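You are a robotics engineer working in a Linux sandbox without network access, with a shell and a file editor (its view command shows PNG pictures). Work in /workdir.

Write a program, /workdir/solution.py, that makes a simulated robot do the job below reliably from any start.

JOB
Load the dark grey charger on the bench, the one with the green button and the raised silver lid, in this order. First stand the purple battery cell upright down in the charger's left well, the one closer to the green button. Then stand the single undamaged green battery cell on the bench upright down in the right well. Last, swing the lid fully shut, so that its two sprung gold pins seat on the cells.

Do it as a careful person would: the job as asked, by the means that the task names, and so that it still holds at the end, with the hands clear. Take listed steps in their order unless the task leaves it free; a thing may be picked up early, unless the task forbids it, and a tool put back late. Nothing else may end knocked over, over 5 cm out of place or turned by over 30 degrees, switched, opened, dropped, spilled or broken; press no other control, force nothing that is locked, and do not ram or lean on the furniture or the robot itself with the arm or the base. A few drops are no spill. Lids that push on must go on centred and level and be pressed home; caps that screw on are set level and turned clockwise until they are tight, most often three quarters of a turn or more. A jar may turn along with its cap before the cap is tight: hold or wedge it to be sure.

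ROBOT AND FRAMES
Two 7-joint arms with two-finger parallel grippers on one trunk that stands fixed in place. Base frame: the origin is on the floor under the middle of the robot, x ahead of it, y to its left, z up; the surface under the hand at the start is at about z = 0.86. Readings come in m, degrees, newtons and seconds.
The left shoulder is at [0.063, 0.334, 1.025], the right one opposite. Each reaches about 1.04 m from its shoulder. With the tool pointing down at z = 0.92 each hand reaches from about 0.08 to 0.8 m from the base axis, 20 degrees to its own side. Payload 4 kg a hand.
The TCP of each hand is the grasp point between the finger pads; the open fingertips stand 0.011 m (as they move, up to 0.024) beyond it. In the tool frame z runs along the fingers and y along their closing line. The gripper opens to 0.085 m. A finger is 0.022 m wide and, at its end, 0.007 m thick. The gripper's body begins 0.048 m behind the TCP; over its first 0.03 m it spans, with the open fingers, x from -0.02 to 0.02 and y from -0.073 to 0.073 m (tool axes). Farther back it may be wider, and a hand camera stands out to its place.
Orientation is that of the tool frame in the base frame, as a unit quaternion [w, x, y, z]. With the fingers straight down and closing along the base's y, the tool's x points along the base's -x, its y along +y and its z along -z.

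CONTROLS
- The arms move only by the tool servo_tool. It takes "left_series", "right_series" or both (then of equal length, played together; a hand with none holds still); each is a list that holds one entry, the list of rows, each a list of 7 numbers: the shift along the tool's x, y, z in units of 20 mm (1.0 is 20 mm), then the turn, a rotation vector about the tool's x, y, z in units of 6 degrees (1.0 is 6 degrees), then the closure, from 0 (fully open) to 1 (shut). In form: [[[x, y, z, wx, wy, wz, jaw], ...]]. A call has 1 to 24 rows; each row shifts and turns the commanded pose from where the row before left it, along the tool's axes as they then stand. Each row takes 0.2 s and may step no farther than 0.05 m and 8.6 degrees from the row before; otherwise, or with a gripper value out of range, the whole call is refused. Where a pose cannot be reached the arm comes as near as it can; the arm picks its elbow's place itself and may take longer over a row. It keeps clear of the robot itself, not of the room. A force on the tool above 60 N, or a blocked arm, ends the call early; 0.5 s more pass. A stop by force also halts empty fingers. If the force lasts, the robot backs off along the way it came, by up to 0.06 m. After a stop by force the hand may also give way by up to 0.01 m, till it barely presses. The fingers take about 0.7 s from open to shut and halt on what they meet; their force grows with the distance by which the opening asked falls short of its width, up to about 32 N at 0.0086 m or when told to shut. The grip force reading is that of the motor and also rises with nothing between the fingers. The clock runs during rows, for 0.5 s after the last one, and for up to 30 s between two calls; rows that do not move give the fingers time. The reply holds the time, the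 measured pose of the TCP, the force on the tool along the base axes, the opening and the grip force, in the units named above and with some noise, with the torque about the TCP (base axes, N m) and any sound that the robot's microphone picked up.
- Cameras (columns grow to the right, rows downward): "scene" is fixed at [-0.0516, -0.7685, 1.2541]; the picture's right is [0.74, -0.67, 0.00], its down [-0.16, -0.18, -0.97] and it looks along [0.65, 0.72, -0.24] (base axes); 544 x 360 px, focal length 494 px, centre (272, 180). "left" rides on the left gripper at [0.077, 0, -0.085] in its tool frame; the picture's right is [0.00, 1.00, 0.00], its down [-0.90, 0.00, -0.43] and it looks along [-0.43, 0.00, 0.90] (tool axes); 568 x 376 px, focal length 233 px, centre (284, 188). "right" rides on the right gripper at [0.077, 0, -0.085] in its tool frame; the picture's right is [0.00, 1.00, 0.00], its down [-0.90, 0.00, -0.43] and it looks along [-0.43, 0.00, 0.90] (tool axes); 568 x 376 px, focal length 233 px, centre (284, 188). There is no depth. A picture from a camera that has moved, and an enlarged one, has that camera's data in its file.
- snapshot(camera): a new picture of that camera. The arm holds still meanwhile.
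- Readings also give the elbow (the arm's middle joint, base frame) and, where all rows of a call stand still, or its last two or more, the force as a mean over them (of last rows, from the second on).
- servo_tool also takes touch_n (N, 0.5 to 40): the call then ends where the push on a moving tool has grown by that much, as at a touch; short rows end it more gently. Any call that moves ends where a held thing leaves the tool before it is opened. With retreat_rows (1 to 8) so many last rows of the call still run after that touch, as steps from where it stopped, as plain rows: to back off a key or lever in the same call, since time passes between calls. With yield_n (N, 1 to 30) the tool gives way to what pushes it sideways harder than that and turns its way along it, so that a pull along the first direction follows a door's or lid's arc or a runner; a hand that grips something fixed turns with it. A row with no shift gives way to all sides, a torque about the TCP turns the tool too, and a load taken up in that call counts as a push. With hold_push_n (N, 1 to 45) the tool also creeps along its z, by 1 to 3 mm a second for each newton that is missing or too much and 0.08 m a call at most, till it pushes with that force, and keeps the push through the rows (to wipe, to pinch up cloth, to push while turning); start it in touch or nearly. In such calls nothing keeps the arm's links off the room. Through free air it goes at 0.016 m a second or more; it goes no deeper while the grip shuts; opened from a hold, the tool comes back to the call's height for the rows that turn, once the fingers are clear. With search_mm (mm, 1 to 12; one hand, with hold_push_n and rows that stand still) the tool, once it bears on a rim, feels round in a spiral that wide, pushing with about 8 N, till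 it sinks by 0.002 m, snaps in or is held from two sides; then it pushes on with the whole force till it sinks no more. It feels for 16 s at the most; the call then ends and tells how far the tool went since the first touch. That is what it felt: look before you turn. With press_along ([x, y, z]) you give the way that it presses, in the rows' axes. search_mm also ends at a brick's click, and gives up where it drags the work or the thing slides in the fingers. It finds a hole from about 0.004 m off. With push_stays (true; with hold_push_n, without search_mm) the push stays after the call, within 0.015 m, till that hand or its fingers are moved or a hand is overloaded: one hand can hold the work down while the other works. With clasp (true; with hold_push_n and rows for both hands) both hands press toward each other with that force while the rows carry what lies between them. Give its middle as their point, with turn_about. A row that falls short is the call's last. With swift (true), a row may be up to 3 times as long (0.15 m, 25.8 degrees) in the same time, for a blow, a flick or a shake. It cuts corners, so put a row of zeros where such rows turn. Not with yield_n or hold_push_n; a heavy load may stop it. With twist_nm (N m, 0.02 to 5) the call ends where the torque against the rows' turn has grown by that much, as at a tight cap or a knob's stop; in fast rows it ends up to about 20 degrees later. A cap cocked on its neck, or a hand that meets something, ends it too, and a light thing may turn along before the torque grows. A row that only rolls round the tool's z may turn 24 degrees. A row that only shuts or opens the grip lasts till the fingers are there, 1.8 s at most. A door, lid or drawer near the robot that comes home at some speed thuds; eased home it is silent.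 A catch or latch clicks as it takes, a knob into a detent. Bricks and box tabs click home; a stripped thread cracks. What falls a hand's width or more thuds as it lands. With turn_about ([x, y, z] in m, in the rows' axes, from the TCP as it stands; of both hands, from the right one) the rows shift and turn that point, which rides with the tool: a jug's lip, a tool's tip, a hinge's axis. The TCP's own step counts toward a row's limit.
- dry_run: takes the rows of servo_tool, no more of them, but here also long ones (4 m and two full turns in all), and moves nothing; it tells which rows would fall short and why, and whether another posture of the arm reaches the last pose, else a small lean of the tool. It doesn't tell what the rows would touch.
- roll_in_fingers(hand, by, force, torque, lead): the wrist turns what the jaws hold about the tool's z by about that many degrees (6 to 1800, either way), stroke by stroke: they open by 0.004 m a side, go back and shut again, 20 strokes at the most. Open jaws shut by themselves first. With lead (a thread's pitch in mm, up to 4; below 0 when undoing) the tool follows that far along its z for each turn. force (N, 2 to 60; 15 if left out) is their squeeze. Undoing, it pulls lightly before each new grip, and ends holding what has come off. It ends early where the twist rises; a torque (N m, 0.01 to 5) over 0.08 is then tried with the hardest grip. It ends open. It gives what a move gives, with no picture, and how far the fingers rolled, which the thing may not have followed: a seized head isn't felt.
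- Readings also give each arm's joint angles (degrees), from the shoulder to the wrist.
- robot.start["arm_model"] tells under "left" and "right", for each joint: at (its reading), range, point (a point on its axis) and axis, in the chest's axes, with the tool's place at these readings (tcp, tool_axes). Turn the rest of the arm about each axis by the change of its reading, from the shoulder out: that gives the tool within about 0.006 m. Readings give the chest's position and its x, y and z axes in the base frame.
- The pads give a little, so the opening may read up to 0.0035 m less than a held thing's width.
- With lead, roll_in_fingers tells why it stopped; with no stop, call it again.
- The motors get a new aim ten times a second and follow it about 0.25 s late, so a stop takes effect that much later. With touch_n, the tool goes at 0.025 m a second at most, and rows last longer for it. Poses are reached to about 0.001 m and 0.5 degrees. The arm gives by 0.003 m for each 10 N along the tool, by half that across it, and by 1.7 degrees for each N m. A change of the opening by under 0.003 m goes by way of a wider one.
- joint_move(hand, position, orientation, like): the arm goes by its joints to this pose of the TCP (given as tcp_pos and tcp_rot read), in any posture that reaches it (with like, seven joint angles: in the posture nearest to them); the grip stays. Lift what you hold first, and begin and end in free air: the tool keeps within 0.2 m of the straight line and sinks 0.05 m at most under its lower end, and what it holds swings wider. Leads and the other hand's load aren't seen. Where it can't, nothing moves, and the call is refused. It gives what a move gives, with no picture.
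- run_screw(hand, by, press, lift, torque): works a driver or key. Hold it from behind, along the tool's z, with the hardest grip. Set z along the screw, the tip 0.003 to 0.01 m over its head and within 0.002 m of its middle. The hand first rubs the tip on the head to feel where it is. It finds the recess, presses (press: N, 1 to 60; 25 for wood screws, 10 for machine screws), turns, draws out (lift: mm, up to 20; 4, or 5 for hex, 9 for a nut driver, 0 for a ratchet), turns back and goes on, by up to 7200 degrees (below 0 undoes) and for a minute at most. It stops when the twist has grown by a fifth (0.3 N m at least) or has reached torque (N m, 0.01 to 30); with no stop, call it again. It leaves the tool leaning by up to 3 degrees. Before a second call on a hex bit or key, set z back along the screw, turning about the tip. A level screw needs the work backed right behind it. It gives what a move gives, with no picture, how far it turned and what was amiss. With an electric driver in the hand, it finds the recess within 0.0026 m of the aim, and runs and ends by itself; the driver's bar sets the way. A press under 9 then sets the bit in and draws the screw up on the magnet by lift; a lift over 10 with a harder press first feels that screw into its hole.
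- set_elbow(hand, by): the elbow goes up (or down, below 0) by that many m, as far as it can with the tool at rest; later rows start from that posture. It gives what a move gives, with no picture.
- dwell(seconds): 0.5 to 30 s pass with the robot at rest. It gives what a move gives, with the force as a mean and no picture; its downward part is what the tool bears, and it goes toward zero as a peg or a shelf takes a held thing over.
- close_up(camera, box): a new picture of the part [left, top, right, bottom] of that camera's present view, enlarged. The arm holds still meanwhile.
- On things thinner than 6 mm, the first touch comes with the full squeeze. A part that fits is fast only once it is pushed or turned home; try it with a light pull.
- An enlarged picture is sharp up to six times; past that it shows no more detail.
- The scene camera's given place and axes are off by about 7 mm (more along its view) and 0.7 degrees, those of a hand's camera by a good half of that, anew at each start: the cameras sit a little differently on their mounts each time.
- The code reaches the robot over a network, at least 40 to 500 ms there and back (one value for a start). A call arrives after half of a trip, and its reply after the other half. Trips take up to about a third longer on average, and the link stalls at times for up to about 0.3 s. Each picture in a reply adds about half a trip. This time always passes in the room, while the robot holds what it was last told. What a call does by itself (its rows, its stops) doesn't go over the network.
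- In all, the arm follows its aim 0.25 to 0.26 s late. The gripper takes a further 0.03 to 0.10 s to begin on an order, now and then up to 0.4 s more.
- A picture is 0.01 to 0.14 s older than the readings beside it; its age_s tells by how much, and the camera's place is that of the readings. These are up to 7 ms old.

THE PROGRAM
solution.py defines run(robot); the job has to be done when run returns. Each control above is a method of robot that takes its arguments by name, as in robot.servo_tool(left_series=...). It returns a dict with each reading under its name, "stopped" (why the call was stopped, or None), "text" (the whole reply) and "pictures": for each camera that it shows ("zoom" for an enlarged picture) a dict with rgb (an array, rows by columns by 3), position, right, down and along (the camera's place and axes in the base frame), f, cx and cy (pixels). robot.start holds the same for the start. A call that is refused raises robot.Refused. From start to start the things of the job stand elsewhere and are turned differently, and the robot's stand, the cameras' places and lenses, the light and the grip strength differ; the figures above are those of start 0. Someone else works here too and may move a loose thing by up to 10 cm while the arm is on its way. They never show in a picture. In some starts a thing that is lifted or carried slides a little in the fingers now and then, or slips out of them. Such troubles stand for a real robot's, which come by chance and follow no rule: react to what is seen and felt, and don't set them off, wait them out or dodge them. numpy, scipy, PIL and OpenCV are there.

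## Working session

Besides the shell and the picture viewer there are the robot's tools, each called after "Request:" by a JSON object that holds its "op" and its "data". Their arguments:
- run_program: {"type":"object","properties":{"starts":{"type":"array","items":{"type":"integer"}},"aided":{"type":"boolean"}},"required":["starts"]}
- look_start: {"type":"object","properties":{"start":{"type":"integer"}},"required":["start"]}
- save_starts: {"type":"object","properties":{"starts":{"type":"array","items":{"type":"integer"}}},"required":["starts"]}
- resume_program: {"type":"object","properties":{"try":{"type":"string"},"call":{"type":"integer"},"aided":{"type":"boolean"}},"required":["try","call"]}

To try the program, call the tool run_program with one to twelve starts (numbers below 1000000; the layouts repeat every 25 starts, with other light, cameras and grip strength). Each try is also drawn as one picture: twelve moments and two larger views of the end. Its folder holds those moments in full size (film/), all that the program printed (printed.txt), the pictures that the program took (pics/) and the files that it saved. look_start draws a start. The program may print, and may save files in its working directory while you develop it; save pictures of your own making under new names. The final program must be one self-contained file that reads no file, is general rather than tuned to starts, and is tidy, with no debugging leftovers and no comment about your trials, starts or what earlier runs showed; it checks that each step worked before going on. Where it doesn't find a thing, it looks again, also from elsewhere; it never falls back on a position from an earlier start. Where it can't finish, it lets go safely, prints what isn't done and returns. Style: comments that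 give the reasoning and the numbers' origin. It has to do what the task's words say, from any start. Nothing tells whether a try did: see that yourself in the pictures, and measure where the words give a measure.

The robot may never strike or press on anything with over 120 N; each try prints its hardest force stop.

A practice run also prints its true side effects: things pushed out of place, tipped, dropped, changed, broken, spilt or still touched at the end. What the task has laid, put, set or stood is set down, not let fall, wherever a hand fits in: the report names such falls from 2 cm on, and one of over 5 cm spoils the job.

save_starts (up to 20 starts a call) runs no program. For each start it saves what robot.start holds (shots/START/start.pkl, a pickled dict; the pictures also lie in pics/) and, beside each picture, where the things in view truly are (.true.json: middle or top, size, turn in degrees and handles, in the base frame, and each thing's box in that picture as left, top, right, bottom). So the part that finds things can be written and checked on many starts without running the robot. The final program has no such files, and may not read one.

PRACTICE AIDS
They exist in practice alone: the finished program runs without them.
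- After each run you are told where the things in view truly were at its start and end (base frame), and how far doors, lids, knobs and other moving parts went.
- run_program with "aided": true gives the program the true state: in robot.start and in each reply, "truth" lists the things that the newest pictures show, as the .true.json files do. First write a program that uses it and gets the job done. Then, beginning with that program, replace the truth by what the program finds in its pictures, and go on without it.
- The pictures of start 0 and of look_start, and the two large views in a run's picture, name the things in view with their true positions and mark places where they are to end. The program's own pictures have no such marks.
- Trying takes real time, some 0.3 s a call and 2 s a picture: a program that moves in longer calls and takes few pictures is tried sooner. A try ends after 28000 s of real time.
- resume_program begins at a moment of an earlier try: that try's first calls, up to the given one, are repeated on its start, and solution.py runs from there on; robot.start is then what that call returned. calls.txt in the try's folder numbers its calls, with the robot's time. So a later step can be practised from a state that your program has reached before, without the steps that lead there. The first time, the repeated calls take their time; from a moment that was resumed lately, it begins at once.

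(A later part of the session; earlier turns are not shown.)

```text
lift 0.0184 (array([-0.4, -0.9, -0.2]), 0) []
over 0.0184 (array([-0.5, -0.3,  0.3]), 0) []
mouth 0.0184 (array([ 0.1,  0.3, -0.2]), 0) []
ins [ 0.9 -0.  -0.2]
search [  0.1  -0.7 -27.8]
in 0.0184 (array([-0.1,  0.7,  0.3]), 2) ['stopped in row 5 (right hand): it sank and bears again, or is held from two sides; the commanded pose is now the measured one']
{'name': 'purple battery cell', 'centre': [0.681, -0.054, 0.904], 'size': [0.018, 0.018, 0.065], 'yaw': 109.0, 'tilt': 0, 'foot_top_z': [0.872, 0.937]}
green battery cell [ 0.36  -0.047  0.892] [0.36, -0.047, 0.892]
above [0.36, -0.047, 0.892]
at {'name': 'green battery cell', 'centre': [0.36, -0.047, 0.892], 'size': [0.018, 0.018, 0.065], 'yaw': -20.0, 'tilt': 0, 'foot_top_z': [0.86, 0.925]}
closed 0.0182 (array([ 0. , -0.6,  0.5]), 0) []
lift 0.0182 (array([-0.3, -0.2, -0.3]), 0) []
over 0.0182 (array([ 0.1, -0.5,  0.5]), 0) []
mouth 0.0182 (array([ 0. , -0.4,  0.7]), 0) []
ins [ -0.1  -0.5 -27.9]
in 0.0182 (array([ 0.1, -0.5, -0.6]), 0) ["stopped in row 15 (right hand): the force on the tool changed by as much as was asked; the commanded pose now lies on the row's line, as far along as the tool got"]
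{'name': 'green battery cell', 'centre': [0.68, -0.096, 0.904], 'size': [0.018, 0.018, 0.065], 'yaw': -20.0, 'tilt': 0, 'foot_top_z': [0.872, 0.937]}

start 28: the program ran to its end; ended at 82 s after 66 calls; force stops 0; side effects: none; picture: runs/012_start28/film.png
truly, at the start (base frame, m): purple battery cell middle [0.52, -0.054, 0.892], turned 10.0 degrees; left charger well top [0.68, -0.105, 0.872], turned 180.0 degrees; green battery cell middle [0.502, -0.143, 0.892], turned 102.0 degrees; right charger well top [0.68, -0.145, 0.872], turned 180.0 degrees; charger lid middle [0.767, -0.125, 1.004], turned to 100.0 degrees (shut 0.0, open 100.0); sponge middle [0.4, -0.62, 0.976]; charger start button middle [0.655, -0.016, 0.904], slid to -0.0 (shut 0.0, open 0.004); tin lid middle [0.58, -0.6, 1.068], turned -90.0 degrees; quarantine tin middle [0.58, -0.6, 1.014], turned -90.0 degrees; charger mode switch middle [0.712, -0.029, 0.912], turned to 0.0 degrees (shut -60.0, open 60.0)
truly, at the end (base frame, m): purple battery cell middle [0.68, -0.105, 0.904], turned 9.0 degrees; left charger well top [0.68, -0.105, 0.872], turned 180.0 degrees; green battery cell middle [0.68, -0.146, 0.904], turned 102.0 degrees; right charger well top [0.68, -0.145, 0.872], turned 180.0 degrees; charger lid middle [0.767, -0.125, 1.004], turned to 100.0 degrees (shut 0.0, open 100.0); module tray middle [0.562, 0.433, 0.87], turned 180.0 degrees; charger start button middle [0.655, -0.016, 0.904], slid to -0.0 (shut 0.0, open 0.004); charger mode switch middle [0.712, -0.029, 0.912], turned to 0.0 degrees (shut -60.0, open 60.0)
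truly, parts that move: charger lid turns from 0 (shut) to 100 (open) degrees: 100 at the start, 100 to 100 on the way, 100 at the end; charger start button slides from 0 (shut) to 4 (open) mm: -0 at the start, -0 to -0 on the way, -0 at the end; charger mode switch turns from -60 (shut) to 60 (open) degrees: 0 at the start, 0 to 0 on the way, 0 at the end; charger left contact pin slides from 0 (shut) to 4 (open) mm: -0 at the start, -0 to -0 on the way, -0 at the end; charger right contact pin slides from 0 (shut) to 4 (open) mm: -0 at the start, -0 to -0 on the way, -0 at the end
view 0 0 True [  9.1  33.1 -28.7  59.4  25.5  75.9 145.1]
view 1 0 True [  8.3  40.8 -26.8  65.2  28.6  63.1 143.1]
view 2 0 True [ 15.2  43.6 -15.8  50.9  22.3  83.3 106.7]
view 3 0 True [ 13.9  27.4 -18.3  92.1  42.5  36.7 123.1]
view 4 0 True [ 13.7  51.8 -30.   38.9  25.1  88.6 158.1]
view 5 0 True [ 12.6  42.4 -14.2  54.2  14.7  84.7  85.4]
purple battery cell [ 0.52  -0.054  0.892] [0.52, -0.054, 0.892]
above [0.52, -0.054, 0.892]
at {'name': 'purple battery cell', 'centre': [0.52, -0.054, 0.892], 'size': [0.018, 0.018, 0.065], 'yaw': 10.0, 'tilt': 0, 'foot_top_z': [0.86, 0.925]}
closed 0.0181 (array([0. , 0.1, 0.5]), 0) []
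lift 0.0181 (array([0.9, 1. , 0.3]), 0) []
over 0.0181 (array([-0.3,  0.6, -0.9]), 0) []
mouth 0.0181 (array([ 0.1, -0.2, -0.3]), 0) []
ins [  0.6   0.2 -28.1]
in 0.0181 (array([-0.6, -0.2,  0.6]), 0) ["stopped in row 15 (right hand): the force on the tool changed by as much as was asked; the commanded pose now lies on the row's line, as far along as the tool got"]
{'name': 'purple battery cell', 'centre': [0.68, -0.105, 0.904], 'size': [0.018, 0.018, 0.065], 'yaw': 9.0, 'tilt': 0, 'foot_top_z': [0.872, 0.937]}
green battery cell [ 0.502 -0.143  0.892] [0.502, -0.143, 0.892]
above [0.502, -0.143, 0.892]
at {'name': 'green battery cell', 'centre': [0.502, -0.143, 0.892], 'size': [0.018, 0.018, 0.065], 'yaw': 102.0, 'tilt': 0, 'foot_top_z': [0.86, 0.925]}
closed 0.0179 (array([ 0. , -0.5,  0.5]), 0) []
lift 0.0179 (array([ 0.1, -0.5, -0.3]), 0) []
over 0.0179 (array([ 0.1, -0.6, -1.3]), 0) []
mouth 0.0179 (array([ 0.3, -0.4, -0.1]), 0) []
ins [ 0.7 -0.8  0.1]
search [ -0.3  -0.8 -28.1]
in 0.0179 (array([ 0.3, -0.2,  0.6]), 0) ['stopped in row 5 (right hand): it sank and bears again, or is held from two sides; the commanded pose is now the measured one']
{'name': 'green battery cell', 'centre': [0.68, -0.146, 0.904], 'size': [0.018, 0.018, 0.065], 'yaw': 102.0, 'tilt': 0, 'foot_top_z': [0.872, 0.937]}

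start 29: the program ran to its end; ended at 74 s after 66 calls; force stops 0; side effects: none; picture: runs/012_start29/film.png
truly, at the start (base frame, m): purple battery cell middle [0.521, 0.14, 0.892], turned -155.0 degrees; left charger well top [0.68, -0.055, 0.872], turned 180.0 degrees; green battery cell middle [0.476, -0.099, 0.892], turned 38.0 degrees; right charger well top [0.68, -0.095, 0.872], turned 180.0 degrees; charger lid middle [0.767, -0.075, 1.004], turned to 100.0 degrees (shut 0.0, open 100.0); charger start button middle [0.655, 0.034, 0.904], slid to -0.0 (shut 0.0, open 0.004); sponge middle [0.4, -0.57, 0.976]
truly, at the end (base frame, m): purple battery cell middle [0.68, -0.056, 0.904], turned -155.0 degrees; left charger well top [0.68, -0.055, 0.872], turned 180.0 degrees; green battery cell middle [0.68, -0.096, 0.904], turned 38.0 degrees; right charger well top [0.68, -0.095, 0.872], turned 180.0 degrees; charger lid middle [0.767, -0.075, 1.004], turned to 100.0 degrees (shut 0.0, open 100.0); module tray middle [0.562, 0.558, 0.87], turned 180.0 degrees; charger start button middle [0.655, 0.034, 0.904], slid to -0.0 (shut 0.0, open 0.004); charger mode switch middle [0.712, 0.021, 0.912], turned to 0.0 degrees (shut -60.0, open 60.0)
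truly, parts that move: charger lid turns from 0 (shut) to 100 (open) degrees: 100 at the start, 100 to 100 on the way, 100 at the end; charger start button slides from 0 (shut) to 4 (open) mm: -0 at the start, -0 to -0 on the way, -0 at the end; charger mode switch turns from -60 (shut) to 60 (open) degrees: 0 at the start, 0 to 0 on the way, 0 at the end; charger right contact pin slides from 0 (shut) to 4 (open) mm: -0 at the start, -0 to -0 on the way, -0 at the end; charger left contact pin slides from 0 (shut) to 4 (open) mm: -0 at the start, -0 to -0 on the way, -0 at the end; scan button slides from 0 (shut) to 4 (open) mm: -0 at the start, -0 to -0 on the way, -0 at the end
view 0 0 True [ 14.7  35.7 -28.7  55.2  27.6  78.1 141.2]
view 1 0 True [ 13.8  43.2 -26.8  60.9  30.3  65.6 139. ]
view 2 0 True [ 20.3  46.9 -16.3  44.9  23.7  86.6 102.8]
view 3 0 True [ 19.5  30.6 -19.4  87.   45.5  41.9 117.1]
view 4 0 True [ 18.8  56.2 -34.   30.1  30.1  93.1 155.2]
view 5 0 True [ 15.5  46.2 -20.2  47.9  19.2  88.4  79.6]
purple battery cell [0.521 0.14  0.892] [0.521, 0.14, 0.892]
above [0.521, 0.14, 0.892]
at {'name': 'purple battery cell', 'centre': [0.521, 0.14, 0.892], 'size': [0.018, 0.018, 0.065], 'yaw': -155.0, 'tilt': 0, 'foot_top_z': [0.86, 0.925]}
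closed 0.0178 (array([ 0. , -0.5,  0.5]), 0) []
lift 0.0178 (array([0.3, 0.5, 0.4]), 0) []
over 0.0178 (array([ 0.3, -0.4,  0.6]), 0) []
mouth 0.0178 (array([0. , 0.6, 0.5]), 0) []
ins [ -0.6  -0.8 -28.1]
in 0.0178 (array([ 0.6, -0.2,  0.6]), 0) ["stopped in row 15 (right hand): the force on the tool changed by as much as was asked; the commanded pose now lies on the row's line, as far along as the tool got"]
{'name': 'purple battery cell', 'centre': [0.68, -0.056, 0.904], 'size': [0.018, 0.018, 0.065], 'yaw': -155.0, 'tilt': 0, 'foot_top_z': [0.872, 0.937]}
green battery cell [ 0.476 -0.099  0.892] [0.476, -0.099, 0.892]
above [0.476, -0.099, 0.892]
at {'name': 'green battery cell', 'centre': [0.476, -0.099, 0.892], 'size': [0.018, 0.018, 0.065], 'yaw': 38.0, 'tilt': 0, 'foot_top_z': [0.86, 0.925]}
closed 0.0186 (array([ 0. , -0.5,  0.5]), 0) []
lift 0.0186 (array([ 0.2,  0. , -0.2]), 0) []
over 0.0186 (array([-0.5,  0.1, -0.1]), 0) []
mouth 0.0186 (array([-0.3, -0.3,  0.6]), 0) []
ins [  0.6  -0.8 -27.9]
in 0.0186 (array([-0.6, -0.2, -0.6]), 0) ["stopped in row 15 (right hand): the force on the tool changed by as much as was asked; the commanded pose now lies on the row's line, as far along as the tool got"]
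{'name': 'green battery cell', 'centre': [0.68, -0.096, 0.904], 'size': [0.018, 0.018, 0.065], 'yaw': 38.0, 'tilt': 0, 'foot_top_z': [0.872, 0.937]}

start 30: the program crashed; ended at 0 s after 0 calls; force stops 0; side effects: none; picture: runs/012_start30/film.png
truly, at the start (base frame, m): purple battery cell middle [0.429, 0.044, 0.892], turned -175.0 degrees; green battery cell middle [0.434, -0.116, 0.892], turned 178.0 degrees; right charger well top [0.63, -0.145, 0.872], turned -180.0 degrees; charger lid middle [0.717, -0.125, 1.004], turned to 100.0 degrees (shut 0.0, open 100.0); charger start button middle [0.605, -0.016, 0.904], slid to -0.0 (shut 0.0, open 0.004); charger mode switch middle [0.662, -0.029, 0.912], turned to 0.0 degrees (shut -60.0, open 60.0); tin lid middle [0.53, -0.6, 1.068], turned -90.0 degrees; quarantine tin middle [0.53, -0.6, 1.014], turned -90.0 degrees
truly, at the end (base frame, m): purple battery cell middle [0.429, 0.044, 0.892], turned -175.0 degrees; green battery cell middle [0.434, -0.116, 0.892], turned 178.0 degrees; right charger well top [0.63, -0.145, 0.872], turned -180.0 degrees; charger lid middle [0.717, -0.125, 1.004], turned to 100.0 degrees (shut 0.0, open 100.0); charger start button middle [0.605, -0.016, 0.904], slid to -0.0 (shut 0.0, open 0.004); charger mode switch middle [0.662, -0.029, 0.912], turned to 0.0 degrees (shut -60.0, open 60.0); tin lid middle [0.53, -0.6, 1.068], turned -90.0 degrees; quarantine tin middle [0.53, -0.6, 1.014], turned -90.0 degrees
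truly, parts that move: charger lid turns from 0 (shut) to 100 (open) degrees: 100 at the start, 100 to 100 on the way, 100 at the end; charger start button slides from 0 (shut) to 4 (open) mm: -0 at the start, -0 to -0 on the way, -0 at the end; charger mode switch turns from -60 (shut) to 60 (open) degrees: 0 at the start, 0 to 0 on the way, 0 at the end
Traceback (most recent call last):
  File "solution.py", line 197, in run
    W=(np.array(T['left charger well']['top'])+T['right charger well']['top'])/2+[0,0,0.028]
                ~^^^^^^^^^^^^^^^^^^^^^
KeyError: 'left charger well'

start 31: the program ran to its end; ended at 77 s after 61 calls; force stops 0; side effects: none; picture: runs/012_start31/film.png
truly, at the start (base frame, m): purple battery cell middle [0.446, -0.005, 0.892], turned 67.0 degrees; left charger well top [0.63, -0.105, 0.872], turned 180.0 degrees; green battery cell middle [0.535, -0.226, 0.892], turned 80.0 degrees; right charger well top [0.63, -0.145, 0.872], turned 180.0 degrees; charger lid middle [0.717, -0.125, 1.004], turned to 100.0 degrees (shut 0.0, open 100.0); charger start button middle [0.605, -0.016, 0.904], slid to -0.0 (shut 0.0, open 0.004); tin lid middle [0.53, -0.6, 1.068], turned -90.0 degrees; charger mode switch middle [0.662, -0.029, 0.912], turned to 0.0 degrees (shut -60.0, open 60.0); sponge middle [0.35, -0.62, 0.976]; quarantine tin middle [0.53, -0.6, 1.014], turned -90.0 degrees; marker pen middle [0.68, 0.197, 0.869], turned -96.0 degrees
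truly, at the end (base frame, m): purple battery cell middle [0.631, -0.105, 0.904], turned 67.0 degrees; left charger well top [0.63, -0.105, 0.872], turned 180.0 degrees; green battery cell middle [0.63, -0.146, 0.904], turned 81.0 degrees; right charger well top [0.63, -0.145, 0.872], turned 180.0 degrees; charger lid middle [0.717, -0.125, 1.004], turned to 100.0 degrees (shut 0.0, open 100.0); charger start button middle [0.605, -0.016, 0.904], slid to -0.0 (shut 0.0, open 0.004); module tray middle [0.512, 0.407, 0.87], turned 180.0 degrees; charger mode switch middle [0.662, -0.029, 0.912], turned to 0.0 degrees (shut -60.0, open 60.0); kitchen scale tare button middle [0.659, 0.502, 0.879], slid to -0.0 (shut 0.0, open 0.002)
truly, parts that move: charger lid turns from 0 (shut) to 100 (open) degrees: 100 at the start, 100 to 100 on the way, 100 at the end; charger start button slides from 0 (shut) to 4 (open) mm: -0 at the start, -0 to -0 on the way, -0 at the end; charger mode switch turns from -60 (shut) to 60 (open) degrees: 0 at the start, 0 to 0 on the way, 0 at the end; kitchen scale tare button slides from 0 (shut) to 2 (open) mm: -0 at the start, -0 to -0 on the way, -0 at the end; charger left contact pin slides from 0 (shut) to 4 (open) mm: -0 at the start, -0 to -0 on the way, -0 at the end; charger right contact pin slides from 0 (shut) to 4 (open) mm: -0 at the start, -0 to -0 on the way, -0 at the end; scan button slides from 0 (shut) to 4 (open) mm: -0 at the start, -0 to -0 on the way, -0 at the end
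view 0 0 True [  8.4  26.  -28.4  70.3  22.9  71.9 142.9]
view 1 0 True [  8.4  34.1 -26.   77.1  27.2  57.9 139.7]
view 2 0 True [ 16.   36.1 -14.8  65.   20.9  77.  102.9]
view 3 0 True [ 15.6  22.1 -18.6 100.1  44.1  35.6 117.6]
view 4 0 True [ 10.2  44.4 -33.5  55.3  25.   81.5 152.5]
view 5 0 True [ 12.   35.6 -15.7  66.7  14.2  79.3  82.6]
purple battery cell [ 0.446 -0.005  0.892] [0.446, -0.005, 0.892]
above [0.446, -0.005, 0.892]
at {'name': 'purple battery cell', 'centre': [0.446, -0.005, 0.892], 'size': [0.018, 0.018, 0.065], 'yaw': 67.0, 'tilt': 0, 'foot_top_z': [0.86, 0.925]}
closed 0.0181 (array([ 0. , -0.1, -0.5]), 0) []
lift 0.0181 (array([-0.2,  0.5, -0.6]), 0) []
over 0.0181 (array([0.1, 0. , 0.1]), 0) []
mouth 0.0181 (array([ 0.8, -0.4,  0.1]), 0) []
ins [  0.2   0.4 -28. ]
in 0.0181 (array([-0.2, -0.4,  0.5]), 0) ["stopped in row 15 (right hand): the force on the tool changed by as much as was asked; the commanded pose now lies on the row's line, as far along as the tool got"]
{'name': 'purple battery cell', 'centre': [0.631, -0.105, 0.904], 'size': [0.018, 0.018, 0.065], 'yaw': 67.0, 'tilt': 0, 'foot_top_z': [0.872, 0.937]}
green battery cell [ 0.535 -0.226  0.892] [0.535, -0.226, 0.892]
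above [0.535, -0.226, 0.892]
at {'name': 'green battery cell', 'centre': [0.535, -0.226, 0.892], 'size': [0.018, 0.018, 0.065], 'yaw': 80.0, 'tilt': 0, 'foot_top_z': [0.86, 0.925]}
closed 0.0179 (array([0. , 0. , 0.5]), 0) []
lift 0.0179 (array([ 0.4,  0.3, -0.3]), 0) []
over 0.0179 (array([-0.3,  0.4, -0.8]), 0) []
mouth 0.0179 (array([-0.4, -0.2, -0.1]), 0) []
ins [ 1.1 -0.7  0.1]
search [ -0.4  -1.4 -27.6]
in 0.0179 (array([0.4, 0.4, 0.1]), 1) ['stopped in row 5 (right hand): it sank and bears again, or is held from two sides; the commanded pose is now the measured one']
{'name': 'green battery cell', 'centre': [0.63, -0.146, 0.904], 'size': [0.018, 0.018, 0.065], 'yaw': 81.0, 'tilt': 0, 'foot_top_z': [0.872, 0.937]}

start 32: the program ran to its end; ended at 87 s after 63 calls; force stops 0; side effects: none; picture: runs/012_start32/film.png
truly, at the start (base frame, m): purple battery cell middle [0.498, 0.026, 0.892], turned -56.0 degrees; left charger well top [0.68, -0.055, 0.872], turned 180.0 degrees; green battery cell middle [0.332, -0.068, 0.892], turned 132.0 degrees; right charger well top [0.68, -0.095, 0.872], turned 180.0 degrees; charger lid middle [0.767, -0.075, 1.004], turned to 100.0 degrees (shut 0.0, open 100.0); charger start button middle [0.655, 0.034, 0.904], slid to -0.0 (shut 0.0, open 0.004); charger mode switch middle [0.712, 0.021, 0.912], turned to 0.0 degrees (shut -60.0, open 60.0); sponge middle [0.4, -0.57, 0.976]
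truly, at the end (base frame, m): purple battery cell middle [0.68, -0.055, 0.904], turned -56.0 degrees; left charger well top [0.68, -0.055, 0.872], turned 180.0 degrees; green battery cell middle [0.68, -0.095, 0.904], turned 132.0 degrees; right charger well top [0.68, -0.095, 0.872], turned 180.0 degrees; charger lid middle [0.767, -0.075, 1.004], turned to 100.0 degrees (shut 0.0, open 100.0); module tray middle [0.562, 0.471, 0.87], turned 180.0 degrees; charger start button middle [0.655, 0.034, 0.904], slid to -0.0 (shut 0.0, open 0.004); charger mode switch middle [0.712, 0.021, 0.912], turned to 0.0 degrees (shut -60.0, open 60.0)
truly, parts that move: charger lid turns from 0 (shut) to 100 (open) degrees: 100 at the start, 100 to 100 on the way, 100 at the end; charger start button slides from 0 (shut) to 4 (open) mm: -0 at the start, -0 to -0 on the way, -0 at the end; charger mode switch turns from -60 (shut) to 60 (open) degrees: 0 at the start, 0 to 0 on the way, 0 at the end; charger right contact pin slides from 0 (shut) to 4 (open) mm: -0 at the start, -0 to -0 on the way, -0 at the end; charger left contact pin slides from 0 (shut) to 4 (open) mm: -0 at the start, -0 to -0 on the way, -0 at the end
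view 0 0 True [ 14.8  36.4 -28.6  53.7  27.5  79.  141.8]
view 1 0 True [ 13.7  43.7 -26.9  60.   30.1  66.1 139.6]
view 2 0 True [ 20.   46.9 -16.5  44.8  23.4  86.6 103.3]
view 3 0 True [ 19.2  30.4 -19.5  87.3  45.3  41.6 117.5]
view 4 0 True [ 19.4  55.7 -30.8  30.1  27.3  92.8 155.6]
view 5 0 True [ 16.8  45.6 -16.9  47.9  17.   88.3  80.4]
purple battery cell [0.498 0.026 0.892] [0.498, 0.026, 0.892]
above [0.498, 0.026, 0.892]
at {'name': 'purple battery cell', 'centre': [0.498, 0.026, 0.892], 'size': [0.018, 0.018, 0.065], 'yaw': -56.0, 'tilt': 0, 'foot_top_z': [0.86, 0.925]}
closed 0.0184 (array([0. , 0.6, 0.5]), 0) []
lift 0.0184 (array([-0.5, -0.2, -0.5]), 0) []
over 0.0184 (array([-0.2,  0.1,  0.3]), 0) []
mouth 0.0184 (array([-0.1,  0.6,  0.4]), 0) []
ins [ -0.4  -0.5 -28.1]
in 0.0184 (array([0.4, 0.5, 0.6]), 0) ["stopped in row 15 (right hand): the force on the tool changed by as much as was asked; the commanded pose now lies on the row's line, as far along as the tool got"]
{'name': 'purple battery cell', 'centre': [0.68, -0.055, 0.904], 'size': [0.018, 0.018, 0.065], 'yaw': -56.0, 'tilt': 0, 'foot_top_z': [0.872, 0.937]}
green battery cell [ 0.332 -0.068  0.892] [0.332, -0.068, 0.892]
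above [0.332, -0.068, 0.892]
at {'name': 'green battery cell', 'centre': [0.332, -0.068, 0.892], 'size': [0.018, 0.018, 0.065], 'yaw': 132.0, 'tilt': 0, 'foot_top_z': [0.86, 0.925]}
closed 0.0183 (array([ 0. , -0.4,  0.5]), 0) []
lift 0.0183 (array([-0.2,  0.5, -0.2]), 0) []
over 0.0183 (array([ 0.2, -0.4, -0.8]), 0) []
mouth 0.0183 (array([ 0.1, -0.1,  0.5]), 0) []
ins [ -0.6  -0.6 -28.1]
in 0.0183 (array([-0.4,  0.6,  0.6]), 0) ["stopped in row 15 (right hand): the force on the tool changed by as much as was asked; the commanded pose now lies on the row's line, as far along as the tool got"]
{'name': 'green battery cell', 'centre': [0.68, -0.095, 0.904], 'size': [0.018, 0.018, 0.065], 'yaw': 132.0, 'tilt': 0, 'foot_top_z': [0.872, 0.937]}

start 33: the program ran to its end; ended at 66 s after 55 calls; force stops 0; side effects: green battery cell was let fall 4 cm into its place; picture: runs/012_start33/film.png
truly, at the start (base frame, m): purple battery cell middle [0.611, -0.044, 0.892], turned 151.0 degrees; left charger well top [0.68, -0.055, 0.872], turned 180.0 degrees; green battery cell middle [0.554, -0.165, 0.892], turned -90.0 degrees; right charger well top [0.68, -0.095, 0.872], turned 180.0 degrees; charger lid middle [0.767, -0.075, 1.004], turned to 100.0 degrees (shut 0.0, open 100.0); charger start button middle [0.655, 0.034, 0.904], slid to -0.0 (shut 0.0, open 0.004); charger mode switch middle [0.712, 0.021, 0.912], turned to 0.0 degrees (shut -60.0, open 60.0); marker pen middle [0.69, 0.2, 0.869], turned -96.0 degrees
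truly, at the end (base frame, m): purple battery cell middle [0.68, -0.055, 0.904], turned 152.0 degrees; left charger well top [0.68, -0.055, 0.872], turned 180.0 degrees; green battery cell middle [0.551, -0.155, 0.892], turned -75.0 degrees; right charger well top [0.68, -0.095, 0.872], turned 180.0 degrees; charger lid middle [0.767, -0.075, 1.004], turned to 100.0 degrees (shut 0.0, open 100.0); charger start button middle [0.655, 0.034, 0.904], slid to -0.0 (shut 0.0, open 0.004); charger mode switch middle [0.712, 0.021, 0.912], turned to 0.0 degrees (shut -60.0, open 60.0); cell charger cord middle [0.87, -0.189, 0.875]; cell charger plug middle [0.917, -0.23, 0.955], turned -90.0 degrees; module tray middle [0.522, 0.41, 0.87], turned 180.0 degrees; tin lid middle [0.58, -0.55, 1.068], turned -90.0 degrees; marker pen middle [0.69, 0.2, 0.869], turned -96.0 degrees
truly, parts that move: charger lid turns from 0 (shut) to 100 (open) degrees: 100 at the start, 100 to 100 on the way, 100 at the end; charger start button slides from 0 (shut) to 4 (open) mm: -0 at the start, -0 to -0 on the way, -0 at the end; charger mode switch turns from -60 (shut) to 60 (open) degrees: 0 at the start, 0 to 0 on the way, 0 at the end; charger right contact pin slides from 0 (shut) to 4 (open) mm: -0 at the start, -0 to -0 on the way, -0 at the end; charger left contact pin slides from 0 (shut) to 4 (open) mm: -0 at the start, -0 to -0 on the way, -0 at the end; scan button slides from 0 (shut) to 4 (open) mm: -0 at the start, -0 to -0 on the way, -0 at the end
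view 0 0 True [ 18.5  34.9 -20.1  54.5  21.8  77.4 144.3]
view 1 0 True [ 17.   42.3 -19.1  60.7  24.   64.2 142.5]
view 2 0 True [ 22.8  46.   -8.7  45.3  18.   85.4 105.6]
view 3 0 True [ 24.9  29.5 -10.5  87.3  38.4  39.1 122.2]
view 4 0 True [ 21.   55.3 -23.3  29.5  20.8  92.5 157.7]
view 5 0 True [19.6 45.  -9.2 48.4 11.5 87.5 83.4]
purple battery cell [ 0.611 -0.044  0.892] [0.611, -0.044, 0.892]
above [0.611, -0.044, 0.892]
at {'name': 'purple battery cell', 'centre': [0.611, -0.044, 0.892], 'size': [0.018, 0.018, 0.065], 'yaw': 151.0, 'tilt': 0, 'foot_top_z': [0.86, 0.925]}
closed 0.0181 (array([ 0. ,  0.3, -0.5]), 0) []
lift 0.0181 (array([-0.4,  0.6, -1.6]), 0) []
over 0.0181 (array([-0.3, -0.2, -0.2]), 0) []
mouth 0.0181 (array([-0.4,  0.3, -1.5]), 0) []
ins [  0.5   0.3 -26.7]
in 0.0181 (array([-0.5, -0.3, -1.8]), 0) ["stopped in row 15 (right hand): the force on the tool changed by as much as was asked; the commanded pose now lies on the row's line, as far along as the tool got"]
{'name': 'purple battery cell', 'centre': [0.68, -0.055, 0.904], 'size': [0.018, 0.018, 0.065], 'yaw': 152.0, 'tilt': 0, 'foot_top_z': [0.872, 0.937]}
green battery cell [ 0.554 -0.165  0.892] [0.554, -0.165, 0.892]
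above [0.554, -0.165, 0.892]
at {'name': 'green battery cell', 'centre': [0.554, -0.165, 0.892], 'size': [0.018, 0.018, 0.065], 'yaw': -90.0, 'tilt': 0, 'foot_top_z': [0.86, 0.925]}
closed 0.0184 (array([ 0. , -0.2,  0.5]), 1) []
lift 0.0001 (array([  -3.3,    6. , -114. ]), 5) []
over 0.0001 (array([  -3.5,    8.1, -115.5]), 0) ['stopped in row 1 (right hand): the held thing left the tool; the commanded pose is now the measured one']

start 34: the program ran to its end; ended at 89 s after 60 calls; force stops 0; side effects: none; picture: runs/012_start34/film.png
truly, at the start (base frame, m): purple battery cell middle [0.666, 0.115, 0.892], turned -111.0 degrees; left charger well top [0.73, -0.055, 0.872], turned 180.0 degrees; green battery cell middle [0.625, -0.061, 0.892], turned 149.0 degrees; right charger well top [0.73, -0.095, 0.872], turned 180.0 degrees; charger lid middle [0.817, -0.075, 1.004], turned to 100.0 degrees (shut 0.0, open 100.0); module tray middle [0.562, 0.41, 0.87], turned 180.0 degrees
truly, at the end (base frame, m): purple battery cell middle [0.73, -0.055, 0.904], turned -111.0 degrees; left charger well top [0.73, -0.055, 0.872], turned 180.0 degrees; green battery cell middle [0.73, -0.096, 0.904], turned 149.0 degrees; right charger well top [0.73, -0.095, 0.872], turned 180.0 degrees; charger lid middle [0.817, -0.075, 1.004], turned to 100.0 degrees (shut 0.0, open 100.0); module tray middle [0.562, 0.41, 0.87], turned 180.0 degrees
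truly, parts that move: charger lid turns from 0 (shut) to 100 (open) degrees: 100 at the start, 100 to 100 on the way, 100 at the end; charger mode switch turns from -60 (shut) to 60 (open) degrees: 0 at the start, 0 to 0 on the way, 0 at the end; charger start button slides from 0 (shut) to 4 (open) mm: -0 at the start, -0 to -0 on the way, -0 at the end; charger left contact pin slides from 0 (shut) to 4 (open) mm: -0 at the start, -0 to -0 on the way, -0 at the end; charger right contact pin slides from 0 (shut) to 4 (open) mm: -0 at the start, -0 to -0 on the way, -0 at the end; scan button slides from 0 (shut) to 4 (open) mm: -0 at the start, -0 to -0 on the way, -0 at the end; kitchen scale tare button slides from 0 (shut) to 2 (open) mm: -0 at the start, -0 to -0 on the way, -0 at the end
view 0 0 True [ 16.7  44.  -27.4  39.3  29.   84.5 146.4]
view 1 0 True [ 14.8  50.6 -26.2  46.   30.4  71.7 144.6]
view 2 0 True [ 21.2  57.7 -16.5  22.1  25.7  97.  109.4]
view 3 0 True [ 17.3  36.2 -20.3  77.2  43.3  44.5 124.1]
view 4 3 True [ 20.2  60.3 -30.2  19.2  28.2  98.  160.3]
view 5 0 True [ 17.2  56.  -19.1  27.2  20.8  98.3  84.7]
purple battery cell [0.666 0.115 0.892] [0.666, 0.115, 0.892]
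above [0.666, 0.115, 0.892]
at {'name': 'purple battery cell', 'centre': [0.666, 0.115, 0.892], 'size': [0.018, 0.018, 0.065], 'yaw': -111.0, 'tilt': 0, 'foot_top_z': [0.86, 0.925]}
closed 0.018 (array([ 0. ,  0.3, -0.5]), 0) []
lift 0.018 (array([0.3, 0.4, 0. ]), 0) []
over 0.018 (array([0.4, 0.2, 0.2]), 1) []
mouth 0.018 (array([-0.1,  0.6,  0.2]), 0) []
ins [ 0.6  0.5 -0.1]
search [ -1.3  -0.  -27.7]
in 0.018 (array([0.3, 0. , 0.2]), 1) ['stopped in row 5 (right hand): it sank and bears again, or is held from two sides; the commanded pose is now the measured one']
{'name': 'purple battery cell', 'centre': [0.73, -0.055, 0.904], 'size': [0.018, 0.018, 0.065], 'yaw': -111.0, 'tilt': 0, 'foot_top_z': [0.872, 0.937]}
green battery cell [ 0.625 -0.061  0.892] [0.625, -0.061, 0.892]
above [0.625, -0.061, 0.892]
at {'name': 'green battery cell', 'centre': [0.625, -0.061, 0.892], 'size': [0.018, 0.018, 0.065], 'yaw': 149.0, 'tilt': 0, 'foot_top_z': [0.86, 0.925]}
closed 0.0181 (array([ 0. , -0.1,  0.5]), 0) []
lift 0.0181 (array([ 0.2,  0. , -0.3]), 0) []
over 0.0181 (array([-0.3,  0.1,  0.4]), 0) []
mouth 0.0181 (array([ 0. ,  0.4, -0.1]), 0) []
ins [  0.   -0.7 -28.2]
in 0.0181 (array([ 0. , -0.3, -0.3]), 0) ["stopped in row 15 (right hand): the force on the tool changed by as much as was asked; the commanded pose now lies on the row's line, as far along as the tool got"]
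{'name': 'green battery cell', 'centre': [0.73, -0.096, 0.904], 'size': [0.018, 0.018, 0.065], 'yaw': 149.0, 'tilt': 0, 'foot_top_z': [0.872, 0.937]}

start 35: the program ran to its end; ended at 56 s after 32 calls; force stops 0; side effects: none; picture: runs/012_start35/film.png
truly, at the start (base frame, m): purple battery cell middle [0.496, 0.123, 0.892], turned -8.0 degrees; left charger well top [0.73, -0.055, 0.872], turned 180.0 degrees; green battery cell middle [0.579, -0.123, 0.892], turned -44.0 degrees; right charger well top [0.73, -0.095, 0.872], turned 180.0 degrees; charger lid middle [0.817, -0.075, 1.004], turned to 100.0 degrees (shut 0.0, open 100.0); sponge middle [0.45, -0.57, 0.976]; charger start button middle [0.705, 0.034, 0.904], slid to -0.0 (shut 0.0, open 0.004); tin lid middle [0.63, -0.55, 1.068], turned -90.0 degrees; quarantine tin middle [0.63, -0.55, 1.014], turned -90.0 degrees; module tray middle [0.612, 0.456, 0.87], turned 180.0 degrees; charger mode switch middle [0.762, 0.021, 0.912], turned to 0.0 degrees (shut -60.0, open 60.0)
truly, at the end (base frame, m): purple battery cell middle [0.499, 0.125, 0.892], turned -9.0 degrees; left charger well top [0.73, -0.055, 0.872], turned 180.0 degrees; green battery cell middle [0.579, -0.123, 0.892], turned -44.0 degrees; right charger well top [0.73, -0.095, 0.872], turned 180.0 degrees; charger lid middle [0.817, -0.075, 1.004], turned to 100.0 degrees (shut 0.0, open 100.0); charger start button middle [0.705, 0.034, 0.904], slid to -0.0 (shut 0.0, open 0.004); charger mode switch middle [0.762, 0.021, 0.912], turned to 0.0 degrees (shut -60.0, open 60.0); marker pen middle [0.78, 0.246, 0.869], turned -96.0 degrees; module tray middle [0.612, 0.456, 0.87], turned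 180.0 degrees; insulating tape middle [0.88, 0.246, 0.869], turned 180.0 degrees
truly, parts that move: charger lid turns from 0 (shut) to 100 (open) degrees: 100 at the start, 100 to 100 on the way, 100 at the end; charger start button slides from 0 (shut) to 4 (open) mm: -0 at the start, -0 to -0 on the way, -0 at the end; charger mode switch turns from -60 (shut) to 60 (open) degrees: 0 at the start, 0 to 0 on the way, 0 at the end; charger left contact pin slides from 0 (shut) to 4 (open) mm: -0 at the start, -0 to -0 on the way, -0 at the end; charger right contact pin slides from 0 (shut) to 4 (open) mm: -0 at the start, -0 to -0 on the way, -0 at the end; scan button slides from 0 (shut) to 4 (open) mm: -0 at the start, -0 to -0 on the way, -0 at the end
view 0 0 True [ 16.9  44.  -27.   39.3  28.8  84.6 146.4]
view 1 0 True [ 15.   50.5 -25.9  46.1  30.2  71.8 144.6]
view 2 0 True [ 21.1  57.6 -16.3  22.3  25.5  96.9 109.4]
view 3 0 True [ 17.6  36.  -19.8  77.4  43.2  44.5 123.7]
view 4 3 True [ 20.2  60.5 -30.   18.9  28.   98.2 160.7]
view 5 0 True [ 17.6  56.2 -18.8  26.7  20.9  98.8  84.8]
purple battery cell [0.496 0.123 0.892] [0.496, 0.123, 0.892]
above [0.496, 0.123, 0.892]
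at {'name': 'purple battery cell', 'centre': [0.496, 0.123, 0.892], 'size': [0.018, 0.018, 0.065], 'yaw': -8.0, 'tilt': 0, 'foot_top_z': [0.86, 0.925]}
closed 0.0182 (array([ 0. , -0.3,  0.5]), 0) []
lift 0.0 (array([   4.8,   -0.4, -114.8]), 2) []
over 0.0 (array([   3.7,    0.5, -116.2]), 0) ['stopped in row 1 (right hand): the held thing left the tool; the commanded pose is now the measured one']

start 36: the program ran to its end; ended at 78 s after 59 calls; force stops 0; side effects: none; picture: runs/012_start36/film.png
truly, at the start (base frame, m): purple battery cell middle [0.421, 0.072, 0.892], turned 0.0 degrees; left charger well top [0.63, -0.105, 0.872], turned 180.0 degrees; green battery cell middle [0.466, -0.185, 0.892], turned 60.0 degrees; right charger well top [0.63, -0.145, 0.872], turned 180.0 degrees; charger lid middle [0.717, -0.125, 1.004], turned to 100.0 degrees (shut 0.0, open 100.0); charger start button middle [0.605, -0.016, 0.904], slid to -0.0 (shut 0.0, open 0.004); tin lid middle [0.53, -0.6, 1.068], turned -90.0 degrees; quarantine tin middle [0.53, -0.6, 1.014], turned -90.0 degrees; sponge middle [0.35, -0.62, 0.976]; charger mode switch middle [0.662, -0.029, 0.912], turned to 0.0 degrees (shut -60.0, open 60.0)
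truly, at the end (base frame, m): purple battery cell middle [0.63, -0.105, 0.904], turned 0.0 degrees; left charger well top [0.63, -0.105, 0.872], turned 180.0 degrees; green battery cell middle [0.63, -0.145, 0.904], turned 60.0 degrees; right charger well top [0.63, -0.145, 0.872], turned 180.0 degrees; charger lid middle [0.717, -0.125, 1.004], turned to 100.0 degrees (shut 0.0, open 100.0); module tray middle [0.512, 0.48, 0.87], turned 180.0 degrees; charger start button middle [0.605, -0.016, 0.904], slid to -0.0 (shut 0.0, open 0.004); charger mode switch middle [0.662, -0.029, 0.912], turned to 0.0 degrees (shut -60.0, open 60.0)
truly, parts that move: charger lid turns from 0 (shut) to 100 (open) degrees: 100 at the start, 100 to 100 on the way, 100 at the end; charger start button slides from 0 (shut) to 4 (open) mm: -0 at the start, -0 to -0 on the way, -0 at the end; charger mode switch turns from -60 (shut) to 60 (open) degrees: 0 at the start, 0 to 0 on the way, 0 at the end; charger left contact pin slides from 0 (shut) to 4 (open) mm: -0 at the start, -0 to -0 on the way, -0 at the end; charger right contact pin slides from 0 (shut) to 4 (open) mm: -0 at the start, -0 to -0 on the way, -0 at the end
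view 0 0 True [  8.5  26.  -27.9  70.5  22.7  71.6 143. ]
view 1 0 True [  8.6  34.4 -25.6  76.8  27.   57.8 139.9]
view 2 0 True [ 16.1  36.1 -14.5  64.7  20.6  77.2 103.3]
view 3 0 True [ 16.2  21.9 -17.8 100.7  44.7  34.8 116.7]
view 4 0 True [ 10.2  44.2 -33.3  55.5  24.8  81.2 152.5]
view 5 0 True [ 12.4  35.5 -15.4  66.8  14.2  79.5  82.3]
purple battery cell [0.421 0.072 0.892] [0.421, 0.072, 0.892]
above [0.421, 0.072, 0.892]
at {'name': 'purple battery cell', 'centre': [0.421, 0.072, 0.892], 'size': [0.018, 0.018, 0.065], 'yaw': 0.0, 'tilt': 0, 'foot_top_z': [0.86, 0.925]}
closed 0.0181 (array([0. , 0. , 0.5]), 0) []
lift 0.0181 (array([ 0.4, -0.5, -0.5]), 0) []
over 0.0181 (array([ 0.2, -0.9, -0.2]), 0) []
mouth 0.0181 (array([0.2, 0. , 0.2]), 0) []
ins [ -0.2  -0.2 -27.9]
in 0.0181 (array([0.2, 0.2, 0.4]), 0) ["stopped in row 15 (right hand): the force on the tool changed by as much as was asked; the commanded pose now lies on the row's line, as far along as the tool got"]
{'name': 'purple battery cell', 'centre': [0.63, -0.105, 0.904], 'size': [0.018, 0.018, 0.065], 'yaw': 0.0, 'tilt': 0, 'foot_top_z': [0.872, 0.937]}
green battery cell [ 0.466 -0.185  0.892] [0.466, -0.185, 0.892]
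above [0.466, -0.185, 0.892]
at {'name': 'green battery cell', 'centre': [0.466, -0.185, 0.892], 'size': [0.018, 0.018, 0.065], 'yaw': 60.0, 'tilt': 0, 'foot_top_z': [0.86, 0.925]}
closed 0.0179 (array([ 0. , -0.1,  0.5]), 0) []
lift 0.0179 (array([-0.6, -0.4, -0.1]), 0) []
over 0.0179 (array([ 0. , -0.2,  0.4]), 0) []
mouth 0.0179 (array([-0.5, -0.1,  0.7]), 0) []
ins [ -0.2   0.  -28. ]
in 0.0179 (array([0.2, 0. , 0.5]), 0) ["stopped in row 15 (right hand): the force on the tool changed by as much as was asked; the commanded pose now lies on the row's line, as far along as the tool got"]
{'name': 'green battery cell', 'centre': [0.63, -0.145, 0.904], 'size': [0.018, 0.018, 0.065], 'yaw': 60.0, 'tilt': 0, 'foot_top_z': [0.872, 0.937]}
```

```bash
cd /workdir; cat > mont.py <<'E'
import numpy as np
from PIL import Image, ImageDraw
def montage(items,path,cols=4,scale=0.75):
    w,h=int(568*scale),int(376*scale)
    M=Image.new('RGB',(w*cols,h*((len(items)+cols-1)//cols)))
    for i,(t,rgb) in enumerate(items):
        im=Image.fromarray(np.ascontiguousarray(rgb)).convert('RGB'); s=min(w/im.size[0],h/im.size[1]); im=im.resize((int(im.size[0]*s),int(im.size[1]*s)),Image.LANCZOS)
        d=ImageDraw.Draw(im); d.rectangle([0,0,6*len(t)+6,12],fill=(0,0,0)); d.text((3,0),t,fill=(255,255,0)); M.paste(im,((i%cols)*w,(i//cols)*h))
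    M.save(path)
E
python3 - <<'E'
import pickle
from mont import *
it=[]
for st,sel in ((26,slice(-6,None)),(33,slice(-4,-1)),(35,slice(-4,-1))):
    S=pickle.load(open(f'runs/012_start{st}/explore.pkl','rb'))
    it+=[(f'{st} {s[0]}',s[1]['rgb']) for s in S[sel]]
montage(it,'pics/m1.png')
E
```

```text
(no output)
```

View /workdir/pics/m1.png

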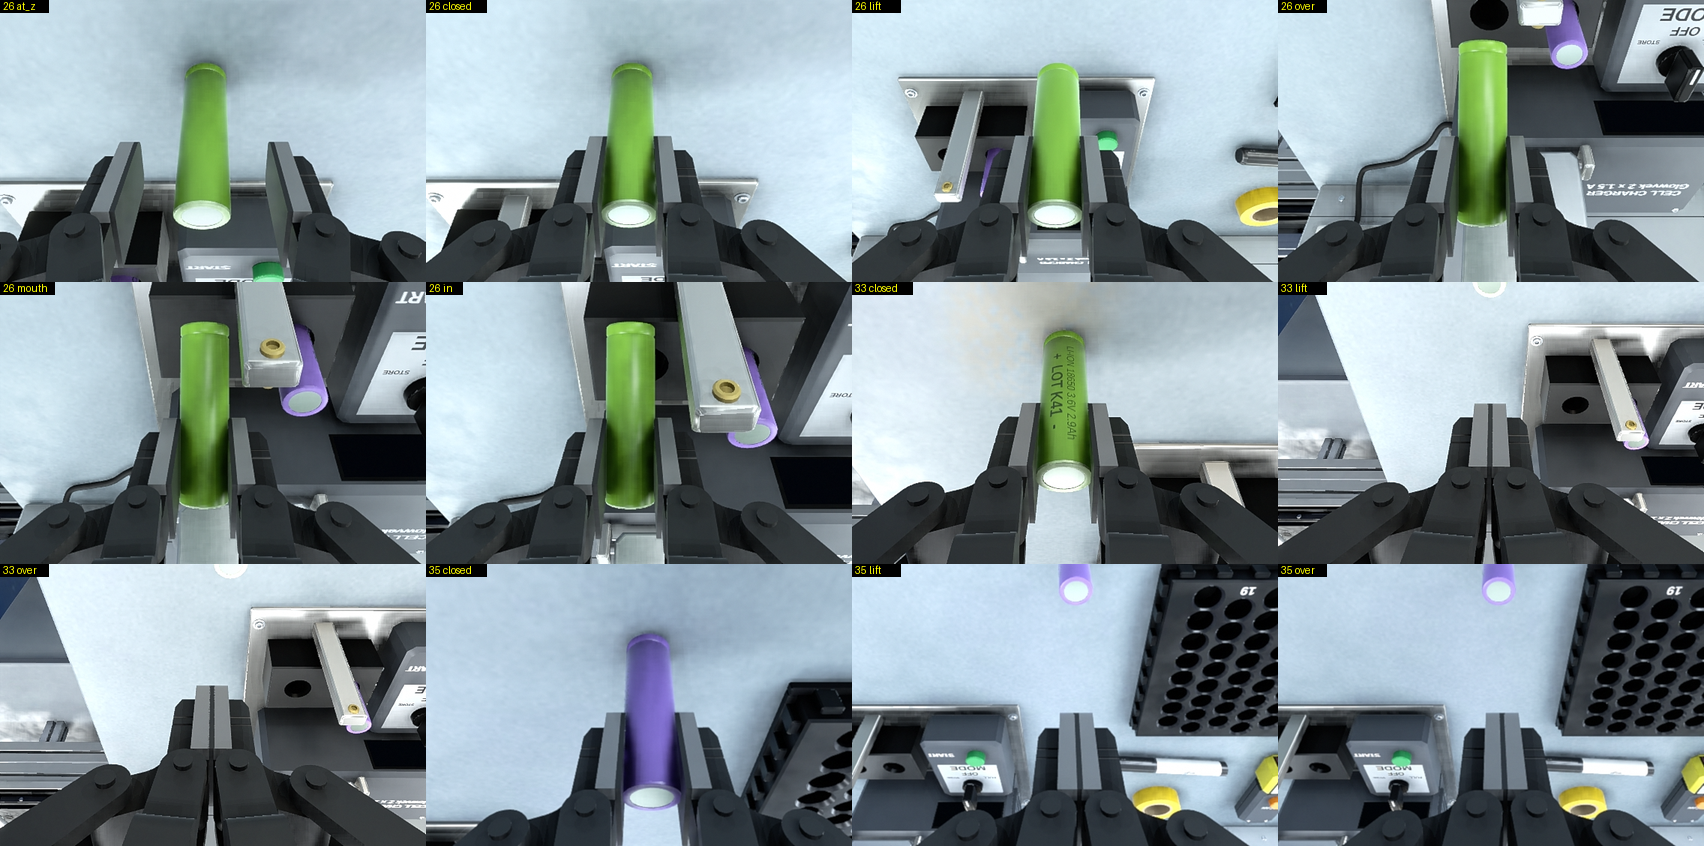

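```bash
cd /workdir; python3 - <<'E'
import pickle
from mont import *
it=[]
for st in (25,27,31,34):
    S=pickle.load(open(f'runs/012_start{st}/explore.pkl','rb'))
    it+=[(f'{st} {s[0]}',s[1]['rgb']) for s in S[:8] if s[0] in ('survey','near') or st in (25,34) or s[0] in ('wells1','wells5')]
montage(it,'pics/m1.png',cols=6,scale=0.5)
E
```

```text
(no output)
```

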